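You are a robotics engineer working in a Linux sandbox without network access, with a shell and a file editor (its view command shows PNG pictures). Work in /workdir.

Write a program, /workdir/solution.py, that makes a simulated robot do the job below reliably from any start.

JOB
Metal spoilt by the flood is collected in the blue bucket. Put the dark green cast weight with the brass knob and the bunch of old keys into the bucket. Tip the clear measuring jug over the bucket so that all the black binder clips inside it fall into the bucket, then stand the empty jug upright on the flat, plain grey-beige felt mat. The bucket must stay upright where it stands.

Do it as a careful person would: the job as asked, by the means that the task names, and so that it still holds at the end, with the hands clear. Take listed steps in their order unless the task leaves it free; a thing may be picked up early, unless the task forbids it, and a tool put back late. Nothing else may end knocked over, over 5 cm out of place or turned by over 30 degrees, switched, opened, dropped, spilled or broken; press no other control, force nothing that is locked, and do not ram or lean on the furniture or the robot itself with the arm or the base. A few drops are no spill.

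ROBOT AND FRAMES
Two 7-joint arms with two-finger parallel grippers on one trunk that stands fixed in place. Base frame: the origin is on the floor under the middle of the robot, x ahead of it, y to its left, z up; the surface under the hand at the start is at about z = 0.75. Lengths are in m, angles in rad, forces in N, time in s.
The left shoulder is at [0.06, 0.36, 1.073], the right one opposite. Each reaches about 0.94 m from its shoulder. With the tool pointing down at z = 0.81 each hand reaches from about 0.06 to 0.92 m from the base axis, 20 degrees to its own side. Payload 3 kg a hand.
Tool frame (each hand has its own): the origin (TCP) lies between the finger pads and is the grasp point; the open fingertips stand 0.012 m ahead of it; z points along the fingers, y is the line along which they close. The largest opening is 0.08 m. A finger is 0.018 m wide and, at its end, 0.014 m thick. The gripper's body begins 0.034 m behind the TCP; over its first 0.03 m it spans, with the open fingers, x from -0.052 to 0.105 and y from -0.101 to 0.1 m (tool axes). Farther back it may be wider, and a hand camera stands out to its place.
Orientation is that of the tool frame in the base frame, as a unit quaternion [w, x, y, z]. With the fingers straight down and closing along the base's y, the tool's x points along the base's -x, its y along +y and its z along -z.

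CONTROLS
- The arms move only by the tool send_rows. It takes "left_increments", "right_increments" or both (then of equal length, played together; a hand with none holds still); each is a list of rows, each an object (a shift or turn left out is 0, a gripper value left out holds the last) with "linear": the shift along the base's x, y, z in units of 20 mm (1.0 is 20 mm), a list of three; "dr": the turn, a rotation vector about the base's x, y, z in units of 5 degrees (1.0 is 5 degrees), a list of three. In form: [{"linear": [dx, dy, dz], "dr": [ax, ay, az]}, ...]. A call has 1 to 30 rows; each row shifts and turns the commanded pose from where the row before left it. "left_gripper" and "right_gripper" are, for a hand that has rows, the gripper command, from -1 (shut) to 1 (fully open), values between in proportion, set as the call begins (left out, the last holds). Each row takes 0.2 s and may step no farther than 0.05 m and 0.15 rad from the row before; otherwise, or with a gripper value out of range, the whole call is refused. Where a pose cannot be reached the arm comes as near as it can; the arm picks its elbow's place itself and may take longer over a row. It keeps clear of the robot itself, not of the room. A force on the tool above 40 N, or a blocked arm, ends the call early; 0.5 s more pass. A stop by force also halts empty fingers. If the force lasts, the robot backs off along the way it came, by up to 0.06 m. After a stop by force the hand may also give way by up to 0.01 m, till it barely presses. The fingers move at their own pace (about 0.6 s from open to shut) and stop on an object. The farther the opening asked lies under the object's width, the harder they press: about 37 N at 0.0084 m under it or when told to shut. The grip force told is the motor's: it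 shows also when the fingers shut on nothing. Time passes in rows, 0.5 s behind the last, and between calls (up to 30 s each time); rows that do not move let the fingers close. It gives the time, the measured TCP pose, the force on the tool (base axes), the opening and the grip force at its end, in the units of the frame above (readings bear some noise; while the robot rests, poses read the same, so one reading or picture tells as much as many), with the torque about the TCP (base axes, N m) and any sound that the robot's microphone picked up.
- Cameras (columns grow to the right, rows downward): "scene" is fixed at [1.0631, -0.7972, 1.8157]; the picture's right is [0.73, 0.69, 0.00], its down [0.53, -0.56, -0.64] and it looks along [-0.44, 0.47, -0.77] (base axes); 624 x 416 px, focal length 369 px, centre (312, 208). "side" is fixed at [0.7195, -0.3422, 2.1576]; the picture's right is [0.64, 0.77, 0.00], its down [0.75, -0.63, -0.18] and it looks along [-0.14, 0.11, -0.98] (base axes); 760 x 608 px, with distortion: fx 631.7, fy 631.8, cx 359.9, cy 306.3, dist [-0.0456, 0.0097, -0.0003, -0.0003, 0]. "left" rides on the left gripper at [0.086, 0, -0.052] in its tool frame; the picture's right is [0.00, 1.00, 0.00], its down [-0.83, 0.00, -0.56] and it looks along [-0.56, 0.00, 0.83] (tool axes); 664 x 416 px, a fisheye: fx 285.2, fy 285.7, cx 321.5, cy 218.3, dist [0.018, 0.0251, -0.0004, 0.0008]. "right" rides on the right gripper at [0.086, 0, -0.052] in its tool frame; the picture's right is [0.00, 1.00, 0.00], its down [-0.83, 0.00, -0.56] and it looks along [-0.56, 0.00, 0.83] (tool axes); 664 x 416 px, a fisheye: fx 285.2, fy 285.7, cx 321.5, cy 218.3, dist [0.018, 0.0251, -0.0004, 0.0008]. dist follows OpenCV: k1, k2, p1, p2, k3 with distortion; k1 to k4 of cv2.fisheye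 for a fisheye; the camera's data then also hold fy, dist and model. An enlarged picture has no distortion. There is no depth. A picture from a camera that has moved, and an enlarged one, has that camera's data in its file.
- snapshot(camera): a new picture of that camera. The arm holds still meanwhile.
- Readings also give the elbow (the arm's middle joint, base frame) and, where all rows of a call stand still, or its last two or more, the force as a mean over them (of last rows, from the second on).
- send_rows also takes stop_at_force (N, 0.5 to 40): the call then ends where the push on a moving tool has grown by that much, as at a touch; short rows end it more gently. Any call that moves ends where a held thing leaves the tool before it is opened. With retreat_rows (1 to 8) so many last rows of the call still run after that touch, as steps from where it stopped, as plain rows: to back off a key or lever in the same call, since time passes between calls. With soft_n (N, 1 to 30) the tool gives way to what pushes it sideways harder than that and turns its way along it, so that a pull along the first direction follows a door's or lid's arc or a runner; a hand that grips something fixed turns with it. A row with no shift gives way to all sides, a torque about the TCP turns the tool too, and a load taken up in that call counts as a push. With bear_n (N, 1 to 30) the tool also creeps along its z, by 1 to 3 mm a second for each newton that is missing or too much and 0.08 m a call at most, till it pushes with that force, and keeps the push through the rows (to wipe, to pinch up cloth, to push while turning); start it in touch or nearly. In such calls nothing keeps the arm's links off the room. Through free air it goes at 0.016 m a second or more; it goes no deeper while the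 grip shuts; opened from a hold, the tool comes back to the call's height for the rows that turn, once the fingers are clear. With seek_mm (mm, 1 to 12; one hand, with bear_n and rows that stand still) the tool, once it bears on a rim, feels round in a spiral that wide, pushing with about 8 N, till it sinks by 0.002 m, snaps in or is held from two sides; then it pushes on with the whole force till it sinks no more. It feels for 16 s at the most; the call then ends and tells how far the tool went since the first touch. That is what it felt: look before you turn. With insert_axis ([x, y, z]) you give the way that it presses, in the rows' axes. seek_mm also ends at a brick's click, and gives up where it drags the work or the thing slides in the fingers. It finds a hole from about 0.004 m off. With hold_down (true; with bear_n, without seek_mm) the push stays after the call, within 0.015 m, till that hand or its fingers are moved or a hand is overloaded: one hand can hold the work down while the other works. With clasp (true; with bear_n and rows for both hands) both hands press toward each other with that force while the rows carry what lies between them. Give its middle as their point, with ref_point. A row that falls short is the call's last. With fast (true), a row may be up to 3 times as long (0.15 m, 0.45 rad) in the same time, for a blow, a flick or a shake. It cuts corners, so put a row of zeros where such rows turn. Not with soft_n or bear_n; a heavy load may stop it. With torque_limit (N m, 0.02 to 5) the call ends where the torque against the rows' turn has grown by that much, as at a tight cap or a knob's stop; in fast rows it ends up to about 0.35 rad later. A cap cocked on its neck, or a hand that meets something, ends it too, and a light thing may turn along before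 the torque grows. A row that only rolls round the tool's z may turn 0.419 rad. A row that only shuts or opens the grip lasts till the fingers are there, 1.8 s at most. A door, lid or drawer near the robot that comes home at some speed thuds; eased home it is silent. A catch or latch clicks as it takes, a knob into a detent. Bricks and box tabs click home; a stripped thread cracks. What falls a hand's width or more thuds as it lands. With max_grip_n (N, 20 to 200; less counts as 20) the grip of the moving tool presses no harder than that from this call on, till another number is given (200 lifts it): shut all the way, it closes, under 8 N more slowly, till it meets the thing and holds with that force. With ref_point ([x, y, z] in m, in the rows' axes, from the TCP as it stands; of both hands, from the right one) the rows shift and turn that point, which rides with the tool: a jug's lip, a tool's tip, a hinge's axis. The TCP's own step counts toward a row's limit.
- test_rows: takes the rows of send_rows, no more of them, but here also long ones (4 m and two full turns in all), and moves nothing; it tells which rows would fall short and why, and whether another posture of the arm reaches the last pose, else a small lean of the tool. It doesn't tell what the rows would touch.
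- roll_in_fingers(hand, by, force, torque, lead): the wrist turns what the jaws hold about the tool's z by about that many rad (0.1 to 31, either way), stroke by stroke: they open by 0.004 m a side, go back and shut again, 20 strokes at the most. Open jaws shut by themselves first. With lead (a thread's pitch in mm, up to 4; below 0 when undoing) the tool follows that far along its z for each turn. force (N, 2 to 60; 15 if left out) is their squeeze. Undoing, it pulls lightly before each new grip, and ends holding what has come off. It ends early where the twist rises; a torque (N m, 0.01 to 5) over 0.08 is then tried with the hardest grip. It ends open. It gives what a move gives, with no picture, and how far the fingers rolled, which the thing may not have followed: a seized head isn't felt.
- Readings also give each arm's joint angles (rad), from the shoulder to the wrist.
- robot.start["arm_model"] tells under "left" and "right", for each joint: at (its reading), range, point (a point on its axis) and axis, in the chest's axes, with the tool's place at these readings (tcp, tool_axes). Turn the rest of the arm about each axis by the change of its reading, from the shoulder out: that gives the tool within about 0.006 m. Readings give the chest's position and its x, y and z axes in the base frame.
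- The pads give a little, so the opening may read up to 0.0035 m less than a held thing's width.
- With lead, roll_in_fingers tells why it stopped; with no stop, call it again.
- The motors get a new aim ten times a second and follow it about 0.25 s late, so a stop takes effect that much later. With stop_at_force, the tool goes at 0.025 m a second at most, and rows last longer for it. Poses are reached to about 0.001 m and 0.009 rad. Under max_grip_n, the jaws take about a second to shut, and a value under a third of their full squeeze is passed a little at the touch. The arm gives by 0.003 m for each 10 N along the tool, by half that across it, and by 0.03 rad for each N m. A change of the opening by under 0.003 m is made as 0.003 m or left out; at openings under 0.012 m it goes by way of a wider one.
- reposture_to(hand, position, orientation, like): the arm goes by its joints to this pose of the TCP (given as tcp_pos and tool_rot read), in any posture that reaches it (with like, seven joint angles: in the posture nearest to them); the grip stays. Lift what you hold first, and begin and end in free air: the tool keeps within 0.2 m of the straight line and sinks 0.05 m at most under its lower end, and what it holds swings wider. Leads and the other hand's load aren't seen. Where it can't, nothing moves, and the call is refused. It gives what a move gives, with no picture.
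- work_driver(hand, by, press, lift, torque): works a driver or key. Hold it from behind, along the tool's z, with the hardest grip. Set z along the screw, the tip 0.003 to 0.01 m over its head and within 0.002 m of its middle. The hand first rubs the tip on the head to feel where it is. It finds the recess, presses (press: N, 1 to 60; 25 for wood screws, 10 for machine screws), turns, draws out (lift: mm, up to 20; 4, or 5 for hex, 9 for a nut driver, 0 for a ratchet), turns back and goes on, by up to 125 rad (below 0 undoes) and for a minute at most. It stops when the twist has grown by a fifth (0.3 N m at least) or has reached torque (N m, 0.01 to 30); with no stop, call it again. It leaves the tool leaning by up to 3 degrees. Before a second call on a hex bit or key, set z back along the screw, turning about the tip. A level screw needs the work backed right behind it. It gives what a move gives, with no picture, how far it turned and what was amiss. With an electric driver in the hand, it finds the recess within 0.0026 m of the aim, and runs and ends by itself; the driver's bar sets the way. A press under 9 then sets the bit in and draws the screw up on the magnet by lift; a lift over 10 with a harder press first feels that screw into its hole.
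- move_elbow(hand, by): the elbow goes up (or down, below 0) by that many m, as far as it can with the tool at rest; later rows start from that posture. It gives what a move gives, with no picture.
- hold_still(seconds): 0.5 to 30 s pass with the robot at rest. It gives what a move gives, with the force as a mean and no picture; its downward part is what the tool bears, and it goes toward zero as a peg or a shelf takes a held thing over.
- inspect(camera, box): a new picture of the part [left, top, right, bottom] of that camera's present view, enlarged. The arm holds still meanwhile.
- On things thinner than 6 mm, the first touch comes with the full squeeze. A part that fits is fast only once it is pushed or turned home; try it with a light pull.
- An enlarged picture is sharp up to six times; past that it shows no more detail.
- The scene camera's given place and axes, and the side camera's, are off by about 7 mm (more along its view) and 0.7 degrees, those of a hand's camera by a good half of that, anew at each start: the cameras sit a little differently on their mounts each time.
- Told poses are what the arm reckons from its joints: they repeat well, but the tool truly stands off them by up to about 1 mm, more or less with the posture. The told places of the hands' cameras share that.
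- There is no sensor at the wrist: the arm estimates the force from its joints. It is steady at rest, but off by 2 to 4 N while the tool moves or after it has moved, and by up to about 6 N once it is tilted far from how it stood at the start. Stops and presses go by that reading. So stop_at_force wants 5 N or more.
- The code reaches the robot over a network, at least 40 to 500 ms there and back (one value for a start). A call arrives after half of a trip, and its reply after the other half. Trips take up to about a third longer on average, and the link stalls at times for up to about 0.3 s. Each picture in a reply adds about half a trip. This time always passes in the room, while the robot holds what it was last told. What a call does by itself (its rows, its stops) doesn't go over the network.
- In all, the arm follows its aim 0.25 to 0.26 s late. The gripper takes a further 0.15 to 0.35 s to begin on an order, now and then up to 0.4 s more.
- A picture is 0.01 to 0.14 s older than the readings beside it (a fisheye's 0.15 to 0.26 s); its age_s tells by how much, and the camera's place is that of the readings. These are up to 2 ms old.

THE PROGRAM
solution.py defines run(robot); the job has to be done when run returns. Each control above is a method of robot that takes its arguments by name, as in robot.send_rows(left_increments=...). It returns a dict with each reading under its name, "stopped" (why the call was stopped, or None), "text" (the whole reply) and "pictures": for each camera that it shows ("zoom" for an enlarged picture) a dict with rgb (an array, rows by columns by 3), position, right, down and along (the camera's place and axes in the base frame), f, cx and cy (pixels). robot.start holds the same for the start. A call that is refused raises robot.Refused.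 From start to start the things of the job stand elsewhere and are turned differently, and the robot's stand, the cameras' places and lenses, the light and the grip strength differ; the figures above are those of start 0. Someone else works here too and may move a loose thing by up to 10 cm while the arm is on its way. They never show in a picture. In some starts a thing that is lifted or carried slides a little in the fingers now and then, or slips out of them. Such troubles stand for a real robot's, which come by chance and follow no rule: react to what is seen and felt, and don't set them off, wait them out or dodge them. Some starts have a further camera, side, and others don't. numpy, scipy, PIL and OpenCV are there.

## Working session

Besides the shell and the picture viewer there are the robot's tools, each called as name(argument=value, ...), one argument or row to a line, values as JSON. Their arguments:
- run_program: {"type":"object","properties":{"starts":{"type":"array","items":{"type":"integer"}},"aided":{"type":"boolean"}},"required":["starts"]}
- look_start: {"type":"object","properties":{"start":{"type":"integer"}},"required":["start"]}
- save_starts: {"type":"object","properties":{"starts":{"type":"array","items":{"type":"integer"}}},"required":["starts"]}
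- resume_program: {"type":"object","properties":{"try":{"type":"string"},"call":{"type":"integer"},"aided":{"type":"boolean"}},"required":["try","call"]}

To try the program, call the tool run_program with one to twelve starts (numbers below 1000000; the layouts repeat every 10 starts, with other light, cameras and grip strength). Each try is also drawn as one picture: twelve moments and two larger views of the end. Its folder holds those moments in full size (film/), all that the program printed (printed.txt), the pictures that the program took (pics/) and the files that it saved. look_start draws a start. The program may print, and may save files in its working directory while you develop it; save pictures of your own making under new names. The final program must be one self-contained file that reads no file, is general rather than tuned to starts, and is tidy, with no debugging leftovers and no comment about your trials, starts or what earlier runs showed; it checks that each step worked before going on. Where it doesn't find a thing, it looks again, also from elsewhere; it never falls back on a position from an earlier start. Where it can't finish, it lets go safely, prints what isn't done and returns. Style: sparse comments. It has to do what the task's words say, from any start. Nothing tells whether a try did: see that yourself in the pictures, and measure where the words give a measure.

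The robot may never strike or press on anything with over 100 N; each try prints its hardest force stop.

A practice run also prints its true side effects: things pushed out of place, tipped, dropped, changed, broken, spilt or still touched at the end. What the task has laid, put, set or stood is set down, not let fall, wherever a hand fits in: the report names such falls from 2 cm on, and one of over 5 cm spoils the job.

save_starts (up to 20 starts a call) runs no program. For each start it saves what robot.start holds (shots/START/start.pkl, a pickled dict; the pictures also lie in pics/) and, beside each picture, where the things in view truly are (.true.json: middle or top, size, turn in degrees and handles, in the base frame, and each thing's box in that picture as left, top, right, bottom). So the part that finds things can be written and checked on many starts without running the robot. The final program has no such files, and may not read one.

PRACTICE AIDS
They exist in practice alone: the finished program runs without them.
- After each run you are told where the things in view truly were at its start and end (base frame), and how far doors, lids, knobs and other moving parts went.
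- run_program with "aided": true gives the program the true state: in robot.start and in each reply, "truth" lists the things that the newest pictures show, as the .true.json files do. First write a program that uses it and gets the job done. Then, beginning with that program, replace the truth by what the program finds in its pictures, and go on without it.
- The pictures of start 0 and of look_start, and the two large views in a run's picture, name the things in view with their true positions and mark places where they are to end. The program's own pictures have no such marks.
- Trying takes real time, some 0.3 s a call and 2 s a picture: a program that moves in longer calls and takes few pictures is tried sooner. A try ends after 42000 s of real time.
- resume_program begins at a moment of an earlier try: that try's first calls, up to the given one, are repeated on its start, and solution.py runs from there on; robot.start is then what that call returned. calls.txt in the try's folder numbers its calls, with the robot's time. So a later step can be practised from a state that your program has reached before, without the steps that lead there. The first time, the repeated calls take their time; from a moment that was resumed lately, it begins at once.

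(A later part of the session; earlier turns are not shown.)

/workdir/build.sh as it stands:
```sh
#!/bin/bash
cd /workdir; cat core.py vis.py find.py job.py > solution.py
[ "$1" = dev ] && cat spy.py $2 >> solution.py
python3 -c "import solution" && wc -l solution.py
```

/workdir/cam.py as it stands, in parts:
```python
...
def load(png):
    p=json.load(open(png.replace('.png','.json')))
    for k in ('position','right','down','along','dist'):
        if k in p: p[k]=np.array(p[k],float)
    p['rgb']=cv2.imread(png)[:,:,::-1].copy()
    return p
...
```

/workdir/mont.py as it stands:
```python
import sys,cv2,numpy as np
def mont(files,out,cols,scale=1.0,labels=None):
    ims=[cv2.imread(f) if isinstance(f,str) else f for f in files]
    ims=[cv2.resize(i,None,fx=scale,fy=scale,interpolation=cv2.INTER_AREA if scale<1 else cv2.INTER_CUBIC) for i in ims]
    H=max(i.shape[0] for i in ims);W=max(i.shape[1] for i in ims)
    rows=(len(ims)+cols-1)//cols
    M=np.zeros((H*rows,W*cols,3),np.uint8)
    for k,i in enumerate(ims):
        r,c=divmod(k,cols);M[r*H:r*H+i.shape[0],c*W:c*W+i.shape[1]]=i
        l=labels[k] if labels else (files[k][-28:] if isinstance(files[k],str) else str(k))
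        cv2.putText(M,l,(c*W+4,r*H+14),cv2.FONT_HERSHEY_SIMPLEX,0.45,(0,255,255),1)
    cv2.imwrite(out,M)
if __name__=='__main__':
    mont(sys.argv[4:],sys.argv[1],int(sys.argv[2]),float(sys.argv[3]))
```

run_program(
  starts=[50,52,53,55,57,58],
  aided=true,
)

```text
start 50: the program ran to its end; ended at 109 s after 66 calls; force stops 0; side effects: none; picture: runs/041_start50/film.png
truly, at the start (base frame, m): bench weight middle [0.62, 0.373, 0.777], turned 7.0 degrees; bucket middle [0.608, 0.004, 0.882], turned -14.0 degrees; bunch of keys middle [0.722, 0.453, 0.753], turned -178.0 degrees; measuring jug middle [0.635, -0.292, 0.822], turned 180.0 degrees; binder clip middle [0.667, -0.292, 0.762], turned -90.0 degrees; binder clip middle [0.643, -0.292, 0.778], turned -90.0 degrees; pressing felt middle [0.544, -0.621, 0.752], turned 52.0 degrees; bucket handle middle [0.576, -0.125, 0.988], turned to 93.0 degrees (shut 93.0, open -93.0)
truly, at the end (base frame, m): bench weight middle [0.62, 0.373, 0.777], turned 7.0 degrees; bucket middle [0.608, 0.004, 0.882], turned -14.0 degrees; bunch of keys middle [0.722, 0.453, 0.753], turned -178.0 degrees; measuring jug middle [0.547, -0.629, 0.827], turned 161.0 degrees; binder clip middle [0.648, -0.018, 0.779], turned 25.0 degrees; binder clip middle [0.624, -0.055, 0.762], turned -120.0 degrees; pressing felt middle [0.544, -0.621, 0.752], turned 52.0 degrees
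truly, parts that move: bucket handle turns from 93 (shut) to -93 (open) degrees: 93 at the start, 93 to 93 on the way, 93 at the end; wet hardback cover turns from 0 (shut) to 178 (open) degrees: -0 at the start, -0 to -0 on the way, -0 at the end
swung 0.022 tcp [ 0.5794 -0.2919  1.2234] w 0.0141 | jug [0.605, -0.261, 1.14] yaw -160 tilt 39 | tcp in jug (out,side) [0.0496 0.0203] z 0.4684
down 40  tcp [ 0.4798 -0.6012  0.8892] w 0.0139 | jug [0.547, -0.629, 0.832] yaw 162 tilt 6 | tcp in jug (out,side) [ 0.0875 -0.0057] z 0.1342
Done.

start 52: the program ran to its end; ended at 101 s after 66 calls; force stops 0; side effects: none; picture: runs/041_start52/film.png
truly, at the start (base frame, m): bench weight middle [0.399, 0.395, 0.777], turned -67.0 degrees; bucket middle [0.537, 0.092, 0.882], turned -69.0 degrees; bunch of keys middle [0.732, 0.559, 0.753], turned 32.0 degrees; measuring jug middle [0.535, -0.192, 0.822], turned 180.0 degrees; binder clip middle [0.567, -0.192, 0.762], turned -90.0 degrees; binder clip middle [0.544, -0.192, 0.778], turned -90.0 degrees; pressing felt middle [0.494, -0.581, 0.752], turned -139.0 degrees; bucket handle middle [0.413, 0.045, 0.988], turned to 93.0 degrees (shut 93.0, open -93.0)
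truly, at the end (base frame, m): bench weight middle [0.399, 0.395, 0.777], turned -67.0 degrees; bucket middle [0.537, 0.092, 0.882], turned -69.0 degrees; bunch of keys middle [0.732, 0.559, 0.753], turned 32.0 degrees; measuring jug middle [0.501, -0.587, 0.827], turned 156.0 degrees; binder clip middle [0.528, 0.083, 0.762], turned 58.0 degrees; binder clip middle [0.542, 0.053, 0.775], turned -5.0 degrees; pressing felt middle [0.494, -0.581, 0.752], turned -139.0 degrees
truly, parts that move: bucket handle turns from 93 (shut) to -93 (open) degrees: 93 at the start, 93 to 93 on the way, 93 at the end; wet hardback cover turns from 0 (shut) to 178 (open) degrees: -0 at the start, -0 to -0 on the way, -0 at the end
swung 0.014 tcp [ 0.4787 -0.192   1.2228] w 0.0138 | jug [0.513, -0.166, 1.142] yaw -170 tilt 33 | tcp in jug (out,side) [0.0533 0.0196] z 0.4678
down 29  tcp [ 0.437  -0.556   0.8871] w 0.0131 | jug [0.501, -0.586, 0.829] yaw 155 tilt 1 | tcp in jug (out,side) [ 0.0857 -0.0001] z 0.1321
Done.

start 53: the program ran to its end; ended at 109 s after 67 calls; force stops 0; side effects: none; picture: runs/041_start53/film.png
truly, at the start (base frame, m): bench weight middle [0.616, 0.447, 0.777], turned 99.0 degrees; bucket middle [0.714, 0.178, 0.882], turned 141.0 degrees; bunch of keys middle [0.792, 0.622, 0.753], turned 34.0 degrees; measuring jug middle [0.685, -0.116, 0.822], turned -180.0 degrees; binder clip middle [0.717, -0.116, 0.762], turned -90.0 degrees; binder clip middle [0.694, -0.116, 0.778], turned -90.0 degrees; pressing felt middle [0.706, -0.422, 0.752], turned -120.0 degrees
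truly, at the end (base frame, m): bench weight middle [0.616, 0.447, 0.777], turned 99.0 degrees; bucket middle [0.714, 0.178, 0.882], turned 141.0 degrees; bunch of keys middle [0.792, 0.622, 0.753], turned 34.0 degrees; measuring jug middle [0.7, -0.427, 0.827], turned 157.0 degrees; binder clip middle [0.65, 0.142, 0.756], turned -143.0 degrees; binder clip middle [0.763, 0.153, 0.756], turned -141.0 degrees; pressing felt middle [0.706, -0.422, 0.752], turned -120.0 degrees
truly, parts that move: bucket handle turns from 93 (shut) to -93 (open) degrees: 93 at the start, 93 to 93 on the way, 93 at the end; wet hardback cover turns from 0 (shut) to 178 (open) degrees: -0 at the start, -0 to -0 on the way, -0 at the end
swung 0.018 tcp [ 0.6278 -0.1163  1.2232] w 0.0144 | jug [0.652, -0.085, 1.139] yaw -161 tilt 40 | tcp in jug (out,side) [0.0481 0.0217] z 0.4682
down 40  tcp [ 0.6296 -0.3979  0.8834] w 0.0138 | jug [0.698, -0.426, 0.828] yaw 158 tilt 1 | tcp in jug (out,side) [ 0.0889 -0.0004] z 0.1284
Done.

start 55: the program ran to its end; ended at 101 s after 65 calls; force stops 0; side effects: none; picture: runs/041_start55/film.png
truly, at the start (base frame, m): bench weight middle [0.722, 0.198, 0.777], turned -89.0 degrees; bucket middle [0.668, -0.078, 0.882], turned -32.0 degrees; bunch of keys middle [0.829, 0.281, 0.753], turned 160.0 degrees; measuring jug middle [0.685, -0.348, 0.822], turned 180.0 degrees; binder clip middle [0.717, -0.348, 0.762], turned -90.0 degrees; binder clip middle [0.693, -0.348, 0.778], turned -90.0 degrees; pressing felt middle [0.72, -0.541, 0.752], turned 12.0 degrees; bucket handle middle [0.598, -0.191, 0.988], turned to 93.0 degrees (shut 93.0, open -93.0)
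truly, at the end (base frame, m): bench weight middle [0.722, 0.198, 0.777], turned -89.0 degrees; bucket middle [0.668, -0.078, 0.882], turned -32.0 degrees; bunch of keys middle [0.829, 0.281, 0.753], turned 160.0 degrees; measuring jug middle [0.716, -0.557, 0.827], turned 153.0 degrees; binder clip middle [0.612, -0.041, 0.756], turned -10.0 degrees; binder clip middle [0.645, -0.012, 0.779], turned 134.0 degrees; pressing felt middle [0.72, -0.541, 0.752], turned 12.0 degrees; bucket handle middle [0.598, -0.191, 0.988], turned to 93.0 degrees (shut 93.0, open -93.0)
truly, parts that move: bucket handle turns from 93 (shut) to -93 (open) degrees: 93 at the start, 93 to 93 on the way, 93 at the end; wet hardback cover turns from 0 (shut) to 178 (open) degrees: -0 at the start, -0 to -0 on the way, -0 at the end
swung 0.014 tcp [ 0.6306 -0.3606  1.2231] w 0.0130 | jug [0.674, -0.34, 1.146] yaw -174 tilt 26 | tcp in jug (out,side) [0.0603 0.016 ] z 0.4681
down 19  tcp [ 0.6519 -0.5244  0.8861] w 0.0123 | jug [0.712, -0.557, 0.827] yaw 152 tilt 0 | tcp in jug (out,side) [ 0.0834 -0.0006] z 0.1311
Done.

start 57: the program ran to its end; ended at 124 s after 66 calls; force stops 0; side effects: none; picture: runs/041_start57/film.png
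truly, at the start (base frame, m): bench weight middle [0.582, 0.324, 0.777], turned 74.0 degrees; bucket middle [0.632, 0.029, 0.882], turned 1.0 degrees; bunch of keys middle [0.822, 0.45, 0.753], turned -137.0 degrees; measuring jug middle [0.645, -0.23, 0.822], turned -180.0 degrees; binder clip middle [0.677, -0.23, 0.762], turned -90.0 degrees; binder clip middle [0.654, -0.23, 0.778], turned -90.0 degrees; pressing felt middle [0.595, -0.629, 0.752], turned 106.0 degrees; bucket handle middle [0.635, -0.104, 0.988], turned to 93.0 degrees (shut 93.0, open -93.0)
truly, at the end (base frame, m): bench weight middle [0.582, 0.324, 0.777], turned 74.0 degrees; bucket middle [0.632, 0.029, 0.882], turned 1.0 degrees; bunch of keys middle [0.822, 0.45, 0.753], turned -137.0 degrees; measuring jug middle [0.589, -0.634, 0.827], turned 159.0 degrees; binder clip middle [0.664, 0.082, 0.756], turned -124.0 degrees; binder clip middle [0.608, -0.009, 0.762], turned -80.0 degrees; pressing felt middle [0.595, -0.629, 0.752], turned 106.0 degrees
truly, parts that move: bucket handle turns from 93 (shut) to -93 (open) degrees: 93 at the start, 93 to 93 on the way, 93 at the end; wet hardback cover turns from 0 (shut) to 178 (open) degrees: -0 at the start, -0 to -0 on the way, -0 at the end
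swung 0.014 tcp [ 0.5896 -0.2478  1.2231] w 0.0139 | jug [0.618, -0.218, 1.141] yaw -163 tilt 37 | tcp in jug (out,side) [0.0509 0.0202] z 0.4681
down 34  tcp [ 0.5235 -0.605   0.8854] w 0.0136 | jug [0.589, -0.634, 0.828] yaw 159 tilt 1 | tcp in jug (out,side) [ 0.0865 -0.0036] z 0.1304
Done.

start 58: the program ran to its end; ended at 104 s after 64 calls; force stops 0; side effects: none; picture: runs/041_start58/film.png
truly, at the start (base frame, m): bench weight middle [0.648, 0.522, 0.777], turned -33.0 degrees; bucket middle [0.711, 0.157, 0.882], turned 159.0 degrees; bunch of keys middle [0.789, 0.537, 0.753], turned 85.0 degrees; measuring jug middle [0.685, -0.112, 0.822], turned 180.0 degrees; binder clip middle [0.717, -0.112, 0.762], turned -90.0 degrees; binder clip middle [0.694, -0.112, 0.778], turned -90.0 degrees; pressing felt middle [0.654, -0.498, 0.752], turned 82.0 degrees
truly, at the end (base frame, m): bench weight middle [0.648, 0.522, 0.777], turned -33.0 degrees; bucket middle [0.711, 0.157, 0.882], turned 159.0 degrees; bunch of keys middle [0.789, 0.537, 0.753], turned 85.0 degrees; measuring jug middle [0.648, -0.508, 0.827], turned 153.0 degrees; binder clip middle [0.686, 0.169, 0.762], turned -91.0 degrees; binder clip middle [0.733, 0.107, 0.762], turned -86.0 degrees; pressing felt middle [0.654, -0.498, 0.752], turned 82.0 degrees
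truly, parts that move: bucket handle turns from 93 (shut) to -93 (open) degrees: 93 at the start, 93 to 93 on the way, 93 at the end
swung 0.014 tcp [ 0.6264 -0.1203  1.2231] w 0.0123 | jug [0.675, -0.108, 1.147] yaw 176 tilt 23 | tcp in jug (out,side) [0.0626 0.0157] z 0.4681
down 18  tcp [ 0.5854 -0.4752  0.889 ] w 0.0122 | jug [0.645, -0.507, 0.829] yaw 149 tilt 1 | tcp in jug (out,side) [0.0825 0.0034] z 0.1340
Done.
```

```bash
cd /workdir; ./build.sh && diff solution_v2_9of10.py solution.py; awk 'length>120' solution.py; python3 -m pyflakes solution.py 2>&1 | head; grep -n "open(\|pickle\|truth\|print(" solution.py
```

```text
813 solution.py
28a29,30
> # In the air the fingers point a little upward, so that a slipping handle stays on them.
> CRADLE = Rotation.from_euler('x', -15, degrees=True).as_matrix()
651c653
<         clear = pos + 0.015 * UP + self.bench.outward(jug.point, 0.245)
---
>         clear = pos + 0.04 * UP + self.bench.outward(jug.point, 0.28)
653c655
<         way_out = [(pos + 0.015 * UP, rot), (clear, rot), (at(clear, JUG_CARRY), rot)]
---
>         way_out = [(pos + 0.015 * UP, rot), (clear, rot @ CRADLE), (at(clear, JUG_CARRY), rot @ CRADLE)]
672c674
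<         for tilt, short, first, last in itertools.product((135, 125, 115), (0.02, 0.04), (45, 60, 75), (25, 10, 40)):
---
>         for tilt, short, first, last in itertools.product((135, 125, 115), (0.045, 0.065), (45, 60, 75), (25, 10, 40)):
675c677
<                 rot = level_tool(bearing + np.interp(roll, (0, 105), (first, last))) @ about('z', roll)
---
>                 rot = level_tool(bearing + np.interp(roll, (0, 105), (first, last))) @ CRADLE @ about('z', roll)
702c704
<             path = [(at(pos, JUG_CARRY), level), (pos + 0.06 * UP, level)]
---
>             path = [(at(pos, JUG_CARRY), level @ CRADLE), (pos + 0.06 * UP, level @ CRADLE)]
705c707
<         arm.move(path[0])
---
>         arm.move(*path)
707c709,711
<             arm.move(path[1])
---
>             if not arm.holds:
>                 break
>             arm.move((pos + 0.05 * UP, level))
715,717c719
<             if not arm.holds:
<                 break
<         arm.move((arm.pos + 0.2 * UP, level))
---
>         arm.move((at(arm.pos, max(arm.pos[2], CARRY)), arm.rot))
python3.13: No module named pyflakes
811:            print('The robot refused a call:', refusal)
813:    print('Not done: ' + '; '.join(undone) + '.' if undone else 'Done.')
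```

run_program(
  starts=[3100,3201,3302,3403,3504,3605,3706,3807,3908,4009],
)

```text
start 3100: the program ran to its end; ended at 240 s after 139 calls; force stops 0; side effects: none; picture: runs/042_start3100/film.png
truly, at the start (base frame, m): bench weight middle [0.62, 0.373, 0.777], turned 7.0 degrees; bucket middle [0.608, 0.004, 0.882], turned -14.0 degrees; bunch of keys middle [0.722, 0.453, 0.753], turned -178.0 degrees; measuring jug middle [0.635, -0.292, 0.822], turned 180.0 degrees; binder clip middle [0.667, -0.292, 0.762], turned -90.0 degrees; binder clip middle [0.643, -0.292, 0.778], turned -90.0 degrees; pressing felt middle [0.544, -0.621, 0.752], turned 52.0 degrees; bucket handle middle [0.576, -0.125, 0.988], turned to 93.0 degrees (shut 93.0, open -93.0)
truly, at the end (base frame, m): bench weight middle [0.621, 0.003, 0.781], turned 9.0 degrees; bucket middle [0.608, 0.004, 0.882], turned -14.0 degrees; bunch of keys middle [0.605, 0.064, 0.757], turned -177.0 degrees; measuring jug middle [0.535, -0.622, 0.827], turned 157.0 degrees; binder clip middle [0.609, -0.05, 0.756], turned 109.0 degrees; binder clip middle [0.689, -0.007, 0.756], turned 0.0 degrees; pressing felt middle [0.544, -0.621, 0.752], turned 52.0 degrees
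truly, parts that move: bucket handle turns from 93 (shut) to -93 (open) degrees: 93 at the start, 93 to 93 on the way, 93 at the end; wet hardback cover turns from 0 (shut) to 178 (open) degrees: -0 at the start, -0 to -0 on the way, -0 at the end
Done.

start 3201: the program ran to its end; ended at 237 s after 134 calls; force stops 0; side effects: none; picture: runs/042_start3201/film.png
truly, at the start (base frame, m): bench weight middle [0.569, 0.41, 0.777], turned -114.0 degrees; bucket middle [0.694, 0.121, 0.882], turned 52.0 degrees; bunch of keys middle [0.787, 0.582, 0.753], turned -97.0 degrees; measuring jug middle [0.685, -0.168, 0.822], turned 180.0 degrees; binder clip middle [0.717, -0.168, 0.762], turned -90.0 degrees; binder clip middle [0.694, -0.168, 0.778], turned -90.0 degrees; pressing felt middle [0.685, -0.462, 0.752], turned 92.0 degrees
truly, at the end (base frame, m): bench weight middle [0.69, 0.12, 0.781], turned -114.0 degrees; bucket middle [0.693, 0.128, 0.882], turned 52.0 degrees; bunch of keys middle [0.664, 0.087, 0.785], turned -76.0 degrees; measuring jug middle [0.671, -0.459, 0.827], turned 160.0 degrees; binder clip middle [0.741, 0.096, 0.77], turned -85.0 degrees; binder clip middle [0.742, 0.075, 0.779], turned 163.0 degrees; pressing felt middle [0.685, -0.462, 0.752], turned 92.0 degrees
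truly, parts that move: bucket handle turns from 93 (shut) to -93 (open) degrees: 93 at the start, 93 to 93 on the way, 93 at the end; wet hardback cover turns from 0 (shut) to 178 (open) degrees: -0 at the start, -0 to -0 on the way, -0 at the end
Done.

start 3302: the program ran to its end; ended at 296 s after 139 calls; force stops 0; side effects: none; picture: runs/042_start3302/film.png
truly, at the start (base frame, m): bench weight middle [0.399, 0.395, 0.777], turned -66.0 degrees; bucket middle [0.537, 0.092, 0.882], turned -69.0 degrees; bunch of keys middle [0.732, 0.559, 0.753], turned 32.0 degrees; measuring jug middle [0.535, -0.192, 0.822], turned -180.0 degrees; binder clip middle [0.567, -0.192, 0.762], turned -90.0 degrees; binder clip middle [0.544, -0.192, 0.778], turned -90.0 degrees; pressing felt middle [0.494, -0.581, 0.752], turned -139.0 degrees; bucket handle middle [0.413, 0.045, 0.988], turned to 93.0 degrees (shut 93.0, open -93.0)
truly, at the end (base frame, m): bench weight middle [0.532, 0.091, 0.781], turned -63.0 degrees; bucket middle [0.537, 0.092, 0.882], turned -69.0 degrees; bunch of keys middle [0.586, 0.141, 0.757], turned 151.0 degrees; measuring jug middle [0.483, -0.58, 0.827], turned 158.0 degrees; binder clip middle [0.614, 0.06, 0.779], turned -123.0 degrees; binder clip middle [0.58, 0.107, 0.759], turned -146.0 degrees; pressing felt middle [0.494, -0.581, 0.752], turned -139.0 degrees
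truly, parts that move: bucket handle turns from 93 (shut) to -93 (open) degrees: 93 at the start, 93 to 93 on the way, 93 at the end
Done.

start 3403: the program ran to its end; ended at 205 s after 115 calls; force stops 0; side effects: none; picture: runs/042_start3403/film.png
truly, at the start (base frame, m): bench weight middle [0.616, 0.447, 0.777], turned 99.0 degrees; bucket middle [0.714, 0.178, 0.882], turned 141.0 degrees; bunch of keys middle [0.792, 0.622, 0.753], turned 34.0 degrees; measuring jug middle [0.685, -0.116, 0.822], turned 180.0 degrees; binder clip middle [0.717, -0.116, 0.762], turned -90.0 degrees; binder clip middle [0.694, -0.116, 0.778], turned -90.0 degrees; pressing felt middle [0.706, -0.422, 0.752], turned -120.0 degrees; bucket handle middle [0.798, 0.281, 0.988], turned to 93.0 degrees (shut 93.0, open -93.0)
truly, at the end (base frame, m): bench weight middle [0.713, 0.174, 0.781], turned 100.0 degrees; bucket middle [0.715, 0.177, 0.882], turned 141.0 degrees; bunch of keys middle [0.713, 0.178, 0.811], turned 34.0 degrees; measuring jug middle [0.691, -0.417, 0.827], turned 159.0 degrees; binder clip middle [0.761, 0.231, 0.762], turned -14.0 degrees; binder clip middle [0.727, 0.245, 0.756], turned -55.0 degrees; pressing felt middle [0.706, -0.422, 0.752], turned -120.0 degrees
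truly, parts that move: bucket handle turns from 93 (shut) to -93 (open) degrees: 93 at the start, 93 to 93 on the way, 93 at the end; wet hardback cover turns from 0 (shut) to 178 (open) degrees: -0 at the start, -0 to -0 on the way, -0 at the end
Done.

start 3504: the program ran to its end; ended at 209 s after 114 calls; force stops 0; side effects: none; picture: runs/042_start3504/film.png
truly, at the start (base frame, m): bench weight middle [0.436, 0.235, 0.777], turned -42.0 degrees; bucket middle [0.657, 0.15, 0.882], turned 90.0 degrees; bunch of keys middle [0.767, 0.505, 0.753], turned -140.0 degrees; measuring jug middle [0.622, -0.18, 0.822], turned -180.0 degrees; binder clip middle [0.654, -0.18, 0.762], turned -90.0 degrees; binder clip middle [0.631, -0.18, 0.778], turned -90.0 degrees; pressing felt middle [0.547, -0.482, 0.752], turned 67.0 degrees
truly, at the end (base frame, m): bench weight middle [0.652, 0.148, 0.781], turned -44.0 degrees; bucket middle [0.658, 0.149, 0.882], turned 90.0 degrees; bunch of keys middle [0.653, 0.148, 0.811], turned -140.0 degrees; measuring jug middle [0.538, -0.474, 0.827], turned 160.0 degrees; binder clip middle [0.735, 0.159, 0.756], turned 14.0 degrees; binder clip middle [0.735, 0.133, 0.759], turned 140.0 degrees; pressing felt middle [0.547, -0.482, 0.752], turned 67.0 degrees
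truly, parts that move: bucket handle turns from 93 (shut) to -93 (open) degrees: 93 at the start, 93 to 93 on the way, 93 at the end; wet hardback cover turns from 0 (shut) to 178 (open) degrees: -0 at the start, -0 to -0 on the way, -0 at the end
Done.

start 3605: the program ran to its end; ended at 205 s after 114 calls; force stops 0; side effects: none; picture: runs/042_start3605/film.png
truly, at the start (base frame, m): bench weight middle [0.722, 0.198, 0.777], turned -89.0 degrees; bucket middle [0.668, -0.078, 0.882], turned -32.0 degrees; bunch of keys middle [0.829, 0.281, 0.753], turned 160.0 degrees; measuring jug middle [0.685, -0.348, 0.822], turned -180.0 degrees; binder clip middle [0.717, -0.348, 0.762], turned -90.0 degrees; binder clip middle [0.694, -0.348, 0.778], turned -90.0 degrees; pressing felt middle [0.72, -0.541, 0.752], turned 12.0 degrees; bucket handle middle [0.598, -0.191, 0.988], turned to 93.0 degrees (shut 93.0, open -93.0)
truly, at the end (base frame, m): bench weight middle [0.668, -0.071, 0.781], turned -88.0 degrees; bucket middle [0.668, -0.078, 0.882], turned -32.0 degrees; bunch of keys middle [0.688, -0.145, 0.772], turned -61.0 degrees; measuring jug middle [0.713, -0.541, 0.827], turned 160.0 degrees; binder clip middle [0.642, -0.152, 0.779], turned -1.0 degrees; binder clip middle [0.605, -0.144, 0.779], turned -51.0 degrees; pressing felt middle [0.72, -0.541, 0.752], turned 12.0 degrees; bucket handle middle [0.598, -0.191, 0.988], turned to 93.0 degrees (shut 93.0, open -93.0)
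truly, parts that move: bucket handle turns from 93 (shut) to -93 (open) degrees: 93 at the start, 93 to 93 on the way, 93 at the end; wet hardback cover turns from 0 (shut) to 178 (open) degrees: -0 at the start, -0 to -0 on the way, -0 at the end
Done.

start 3706: the program ran to its end; ended at 209 s after 115 calls; force stops 0; side effects: none; picture: runs/042_start3706/film.png
truly, at the start (base frame, m): bench weight middle [0.536, 0.248, 0.777], turned -132.0 degrees; bucket middle [0.599, -0.026, 0.882], turned 98.0 degrees; bunch of keys middle [0.695, 0.24, 0.753], turned -175.0 degrees; measuring jug middle [0.635, -0.417, 0.822], turned 180.0 degrees; binder clip middle [0.667, -0.417, 0.762], turned -90.0 degrees; binder clip middle [0.643, -0.417, 0.778], turned -90.0 degrees; pressing felt middle [0.498, -0.641, 0.752], turned -83.0 degrees; bucket handle middle [0.73, -0.007, 0.988], turned to 93.0 degrees (shut 93.0, open -93.0)
truly, at the end (base frame, m): bench weight middle [0.6, -0.023, 0.781], turned -133.0 degrees; bucket middle [0.599, -0.027, 0.882], turned 98.0 degrees; bunch of keys middle [0.541, 0.033, 0.775], turned 72.0 degrees; measuring jug middle [0.49, -0.639, 0.827], turned 158.0 degrees; binder clip middle [0.6, 0.037, 0.756], turned 101.0 degrees; binder clip middle [0.614, -0.093, 0.756], turned -115.0 degrees; pressing felt middle [0.498, -0.641, 0.752], turned -83.0 degrees
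truly, parts that move: bucket handle turns from 93 (shut) to -93 (open) degrees: 93 at the start, 93 to 93 on the way, 93 at the end
Done.

start 3807: the program ran to its end; ended at 214 s after 115 calls; force stops 0; side effects: none; picture: runs/042_start3807/film.png
truly, at the start (base frame, m): bench weight middle [0.582, 0.324, 0.777], turned 74.0 degrees; bucket middle [0.632, 0.029, 0.882], turned 1.0 degrees; bunch of keys middle [0.822, 0.45, 0.753], turned -137.0 degrees; measuring jug middle [0.645, -0.23, 0.822], turned 180.0 degrees; binder clip middle [0.677, -0.23, 0.762], turned -90.0 degrees; binder clip middle [0.654, -0.23, 0.778], turned -90.0 degrees; pressing felt middle [0.595, -0.629, 0.752], turned 106.0 degrees; bucket handle middle [0.635, -0.104, 0.988], turned to 93.0 degrees (shut 93.0, open -93.0)
truly, at the end (base frame, m): bench weight middle [0.622, 0.032, 0.781], turned 74.0 degrees; bucket middle [0.632, 0.027, 0.882], turned 1.0 degrees; bunch of keys middle [0.627, 0.032, 0.811], turned -137.0 degrees; measuring jug middle [0.589, -0.627, 0.827], turned 160.0 degrees; binder clip middle [0.625, 0.1, 0.756], turned -75.0 degrees; binder clip middle [0.66, -0.048, 0.762], turned -86.0 degrees; pressing felt middle [0.595, -0.629, 0.752], turned 106.0 degrees
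truly, parts that move: bucket handle turns from 93 (shut) to -93 (open) degrees: 93 at the start, 93 to 93 on the way, 93 at the end; wet hardback cover turns from 0 (shut) to 178 (open) degrees: -0 at the start, -0 to -0 on the way, -0 at the end
Done.

start 3908: the program ran to its end; ended at 229 s after 122 calls; force stops 0; side effects: none; picture: runs/042_start3908/film.png
truly, at the start (base frame, m): bench weight middle [0.648, 0.522, 0.777], turned -33.0 degrees; bucket middle [0.711, 0.157, 0.882], turned 159.0 degrees; bunch of keys middle [0.789, 0.537, 0.753], turned 85.0 degrees; measuring jug middle [0.685, -0.112, 0.822], turned 180.0 degrees; binder clip middle [0.717, -0.112, 0.762], turned -90.0 degrees; binder clip middle [0.694, -0.112, 0.778], turned -90.0 degrees; pressing felt middle [0.654, -0.498, 0.752], turned 82.0 degrees
truly, at the end (base frame, m): bench weight middle [0.708, 0.165, 0.781], turned -33.0 degrees; bucket middle [0.709, 0.157, 0.882], turned 159.0 degrees; bunch of keys middle [0.707, 0.162, 0.811], turned 87.0 degrees; measuring jug middle [0.643, -0.514, 0.827], turned 165.0 degrees; binder clip middle [0.774, 0.179, 0.77], turned 108.0 degrees; binder clip middle [0.637, 0.148, 0.762], turned 23.0 degrees; pressing felt middle [0.654, -0.498, 0.752], turned 82.0 degrees
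truly, parts that move: bucket handle turns from 93 (shut) to -93 (open) degrees: 93 at the start, 93 to 93 on the way, 93 at the end
Done.

start 4009: the program ran to its end; ended at 231 s after 129 calls; force stops 0; side effects: none; picture: runs/042_start4009/film.png
truly, at the start (base frame, m): bench weight middle [0.421, 0.438, 0.777], turned -10.0 degrees; bucket middle [0.606, 0.137, 0.882], turned -171.0 degrees; bunch of keys middle [0.698, 0.493, 0.753], turned 155.0 degrees; measuring jug middle [0.585, -0.144, 0.822], turned -180.0 degrees; binder clip middle [0.617, -0.144, 0.762], turned -90.0 degrees; binder clip middle [0.594, -0.144, 0.778], turned -90.0 degrees; pressing felt middle [0.503, -0.503, 0.752], turned 162.0 degrees; bucket handle middle [0.586, 0.268, 0.988], turned to 93.0 degrees (shut 93.0, open -93.0)
truly, at the end (base frame, m): bench weight middle [0.603, 0.139, 0.781], turned -8.0 degrees; bucket middle [0.606, 0.138, 0.882], turned -171.0 degrees; bunch of keys middle [0.601, 0.135, 0.811], turned 157.0 degrees; measuring jug middle [0.491, -0.496, 0.827], turned 160.0 degrees; binder clip middle [0.646, 0.195, 0.762], turned 56.0 degrees; binder clip middle [0.678, 0.124, 0.762], turned -98.0 degrees; pressing felt middle [0.503, -0.503, 0.752], turned 162.0 degrees; bucket handle middle [0.586, 0.269, 0.988], turned to 93.0 degrees (shut 93.0, open -93.0)
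truly, parts that move: bucket handle turns from 93 (shut) to -93 (open) degrees: 93 at the start, 93 to 93 on the way, 93 at the end
Done.
```

```bash
cd /workdir && cp solution.py solution_v3_10of10.py
python3 - <<'E'
import glob,json,numpy as np
for s in (3100,3201,3302,3403,3908,4009):
    out=[]
    for f in sorted(glob.glob(f'runs/042_start{s}/pics/*_left.json'))[1:]:
        p=json.load(open(f))['position']; z=p[2]
        k='PRE(%.2f,%.2f)'%tuple(p[:2]) if z<.95 else ('o' if 1.13<z<1.16 else ('B' if 1.24<z<1.27 else '.'))
        out.append(k if k=='.' else f[-13:-10]+k)
    n=sum(json.load(open(f))['position'][2]<.95 for f in glob.glob(f'runs/042_start{s}/pics/*_right.json'))
    print(s,' '.join(out),'| jug approaches',n)
E
```

```text
3100 003B . 011o 015o 019PRE(0.53,0.37) 030o 037B 040B . . . 056PRE(0.64,0.45) 069B . . . 087PRE(0.64,0.45) 097o 103B 106B . . 164B | jug approaches 1
3201 004B . 011o 015o 019PRE(0.48,0.41) 030o 036B 040B . . . 055PRE(0.78,0.50) . . . 080PRE(0.82,0.67) 090o 096B 100B . . 158B | jug approaches 1
3302 004B . 011o 015o 020PRE(0.31,0.39) 031o 038B 041B . . . 058PRE(0.66,0.51) 072B . . . 088PRE(0.52,0.32) 098o 104B 108B . . 167B | jug approaches 1
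3403 004B . 011o 014o 019PRE(0.57,0.36) 029o 036B 039B . . . 055PRE(0.72,0.57) 065o 071B 075B . . 135B | jug approaches 1
3908 004B . 011o 015o 019PRE(0.56,0.52) 030o 037B 040B . . . 057PRE(0.78,0.45) 067o 074B 077B . . 146B | jug approaches 1
4009 003B . 011o 015o 019PRE(0.33,0.44) . 030o 033o 038PRE(0.38,0.40) 049o 056B 059B . . . 075PRE(0.62,0.53) 086o 092B 096B . . 154B | jug approaches 1
```

View /workdir/runs/042_start3100/film.png

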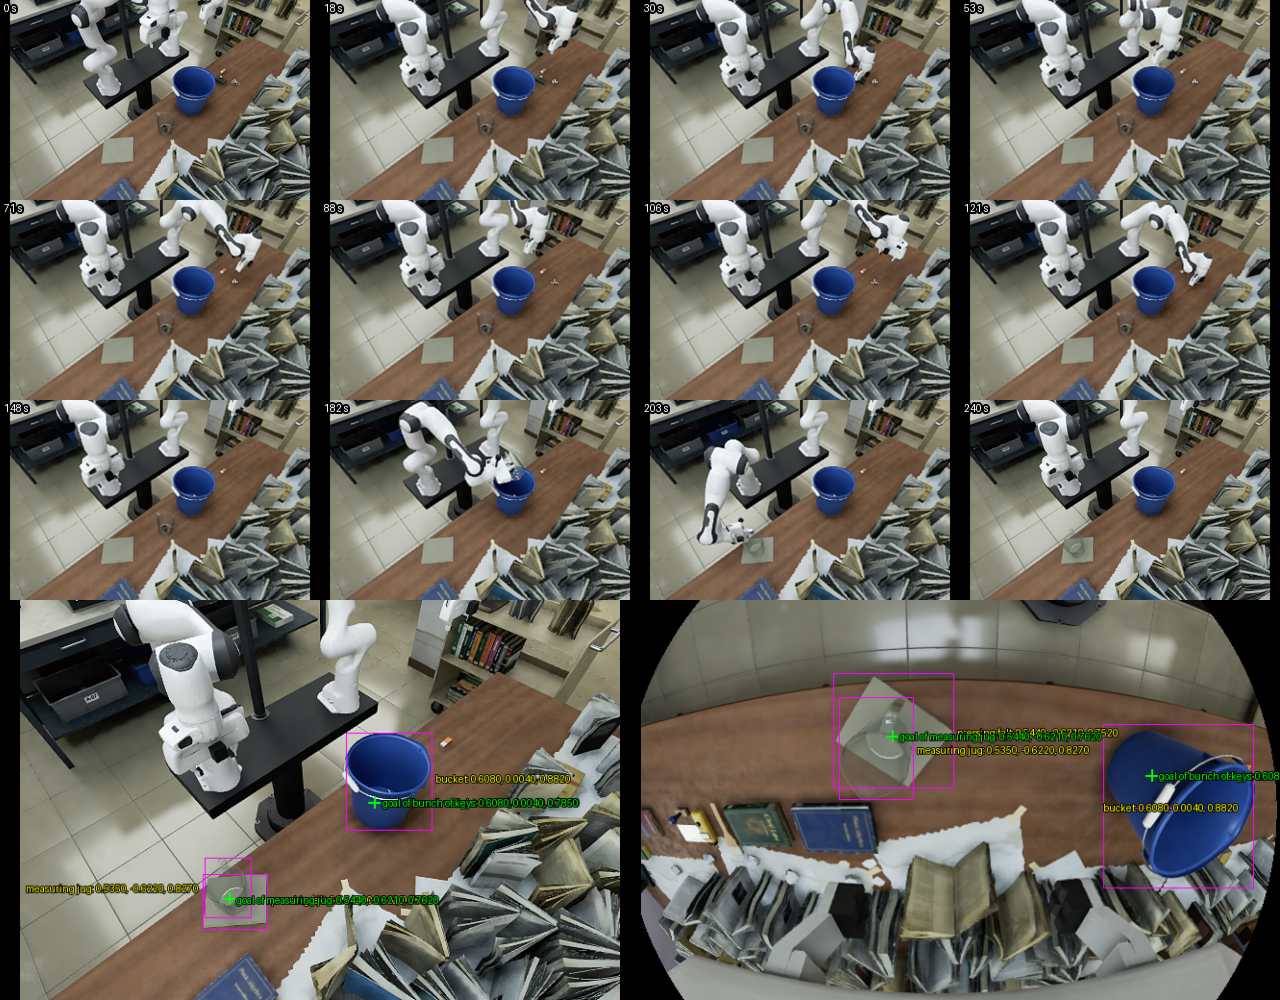

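```bash
cd /workdir && sed -n 44,56p runs/042_start3201/calls.txt | tr '\n' ';'; echo; sed -n 88,112p runs/042_start3908/calls.txt | tr '\n' ';'; echo; sed -n 13,24p runs/042_start4009/calls.txt | tr '\n' ';'; echo; sed -n 44,58p runs/042_start3100/calls.txt | tr '\n' ';'; echo; sed -n 44,58p runs/042_start3302/calls.txt | tr '\n' ';'; python3 mont.py m_extra.png 3 0.62 runs/042_start4009/pics/015_left.png runs/042_start4009/pics/019_left.png runs/042_start4009/pics/038_left.png runs/042_start3201/pics/055_left.png runs/042_start3201/pics/080_left.png runs/042_start3302/pics/088_left.png
```

```text
44 72.6 s send_rows;45 72.7 s snapshot;46 75.5 s send_rows;47 79.7 s send_rows;48 81.2 s send_rows;49 83.0 s send_rows;50 84.0 s send_rows;51 84.8 s send_rows;52 87.4 s send_rows;53 91.2 s send_rows;54 93.2 s reposture_to;55 95.4 s send_rows;56 95.5 s snapshot;
88 166.4 s send_rows;89 171.8 s send_rows;90 173.3 s send_rows;91 174.4 s send_rows;92 176.2 s send_rows;93 179.0 s send_rows;94 180.2 s send_rows;95 181.6 s send_rows;96 183.8 s send_rows;97 184.9 s send_rows;98 186.1 s send_rows;99 188.1 s send_rows;100 189.2 s send_rows;101 190.5 s send_rows;102 192.4 s send_rows;103 193.8 s send_rows;104 195.4 s send_rows;105 196.7 s send_rows;106 198.7 s send_rows;107 203.3 s send_rows;108 204.8 s send_rows;109 205.0 s snapshot;110 208.4 s send_rows;111 208.7 s snapshot;112 209.6 s inspect;
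13 20.5 s inspect;14 22.2 s send_rows;15 23.7 s send_rows;16 24.0 s snapshot;17 25.1 s send_rows;18 26.0 s send_rows;19 28.2 s send_rows;20 31.5 s send_rows;21 33.2 s send_rows;22 33.4 s snapshot;23 37.4 s send_rows;24 37.6 s snapshot;
44 72.8 s send_rows;45 72.9 s snapshot;46 75.8 s send_rows;47 80.2 s send_rows;48 82.0 s send_rows;49 83.3 s send_rows;50 84.1 s send_rows;51 85.0 s send_rows;52 87.8 s send_rows;53 89.4 s send_rows;54 90.3 s send_rows;55 92.5 s send_rows;56 92.7 s snapshot;57 92.9 s inspect;58 96.7 s send_rows;
44 87.6 s send_rows;45 88.2 s snapshot;46 91.5 s send_rows;47 96.0 s send_rows;48 98.1 s send_rows;49 99.6 s send_rows;50 100.8 s send_rows;51 104.0 s send_rows;52 105.8 s send_rows;53 107.7 s send_rows;54 108.8 s send_rows;55 110.9 s send_rows;56 111.3 s snapshot;57 112.0 s inspect;58 116.4 s send_rows;
```

View /workdir/m_extra.png

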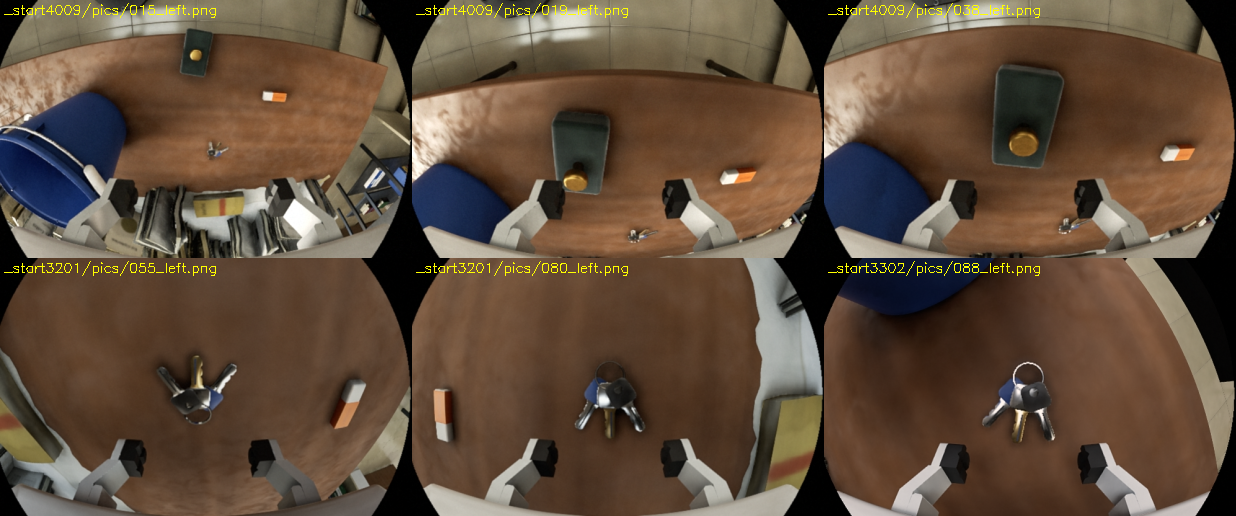

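```bash
cd /workdir && cat > solution.py <<'E'
def run(robot):
    s=robot.start
    print(s.get('stopped'),s['left_tcp_pos'],s['left_gripper_width'],s['right_gripper_width'])
    for t in robot.snapshot(camera='scene')['truth']:
        if 'jug' in t['name'] or 'keys' in t['name']: print(t['name'],t['centre'],t['tilt'])
E
```

```text
(no output)
```

resume_program(
  try="042_start3201",
  call=48,
  aided=true,
)

```text
start 3201: the program ran to its end; ended at 81 s after 1 calls; force stops 0; side effects: none; picture: runs/043_start3201/film.png
truly, at the start (base frame, m): bench weight middle [0.569, 0.41, 0.777], turned -114.0 degrees; bucket middle [0.694, 0.121, 0.882], turned 52.0 degrees; bunch of keys middle [0.787, 0.582, 0.753], turned -97.0 degrees; measuring jug middle [0.685, -0.168, 0.822], turned 180.0 degrees; binder clip middle [0.717, -0.168, 0.762], turned -90.0 degrees; binder clip middle [0.694, -0.168, 0.778], turned -90.0 degrees; pressing felt middle [0.685, -0.462, 0.752], turned 92.0 degrees
truly, at the end (base frame, m): bench weight middle [0.69, 0.12, 0.781], turned -114.0 degrees; bucket middle [0.693, 0.128, 0.882], turned 52.0 degrees; bunch of keys middle [0.82, 0.648, 0.753], turned -87.0 degrees; measuring jug middle [0.685, -0.168, 0.822], turned 180.0 degrees; binder clip middle [0.717, -0.168, 0.762], turned -90.0 degrees; binder clip middle [0.694, -0.168, 0.778], turned -90.0 degrees; pressing felt middle [0.685, -0.462, 0.752], turned 92.0 degrees; eraser middle [0.62, 0.612, 0.756], turned -90.0 degrees; toppled book middle [1.068, 0.575, 0.765], turned -174.0 degrees; fanned book middle [1.03, 0.388, 0.853], turned -71.0 degrees; fanned book middle [1.032, 0.886, 0.846], turned -69.0 degrees
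truly, parts that move: bucket handle turns from 93 (shut) to -93 (open) degrees: 93 at the start, 93 to 93 on the way, 93 at the end
None [0.7865, 0.583, 0.7624] 0.0 0.08
bunch of keys [0.82, 0.648, 0.753] 0
measuring jug [0.685, -0.168, 0.822] 0
```

resume_program(
  try="042_start3908",
  call=91,
  aided=true,
)

```text
start 3908: the program ran to its end; ended at 175 s after 1 calls; force stops 0; side effects: water jug is still touched; picture: runs/044_start3908/film.png
truly, at the start (base frame, m): bench weight middle [0.648, 0.522, 0.777], turned -33.0 degrees; bucket middle [0.711, 0.157, 0.882], turned 159.0 degrees; bunch of keys middle [0.789, 0.537, 0.753], turned 85.0 degrees; measuring jug middle [0.685, -0.112, 0.822], turned 180.0 degrees; binder clip middle [0.717, -0.112, 0.762], turned -90.0 degrees; binder clip middle [0.694, -0.112, 0.778], turned -90.0 degrees; pressing felt middle [0.654, -0.498, 0.752], turned 82.0 degrees
truly, at the end (base frame, m): bench weight middle [0.708, 0.165, 0.781], turned -33.0 degrees; bucket middle [0.709, 0.157, 0.882], turned 159.0 degrees; bunch of keys middle [0.707, 0.162, 0.811], turned 87.0 degrees; measuring jug middle [0.607, -0.484, 0.85], turned 176.0 degrees; binder clip middle [0.774, 0.179, 0.77], turned 108.0 degrees; binder clip middle [0.637, 0.148, 0.762], turned 23.0 degrees; pressing felt middle [0.654, -0.498, 0.752], turned 82.0 degrees; fanned book middle [0.954, -0.608, 0.865], turned -65.0 degrees
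truly, parts that move: bucket handle turns from 93 (shut) to -93 (open) degrees: 93 at the start, 93 to 93 on the way, 93 at the end
stopped in row 1 (right hand): the force on the tool changed by as much as was asked; the commanded pose now lies on the row's line, as far along as the tool got [0.6288, 0.5601, 1.3412] 0.0799 0.0139
bunch of keys [0.707, 0.162, 0.811] 0
measuring jug [0.607, -0.484, 0.85] 33
```

```bash
cd /workdir && ./build.sh && cmp solution.py solution_v3_10of10.py && cmp solution.py runs/042_start4009/solution.py && echo "final = tested build"
```

```text
813 solution.py
final = tested build
```

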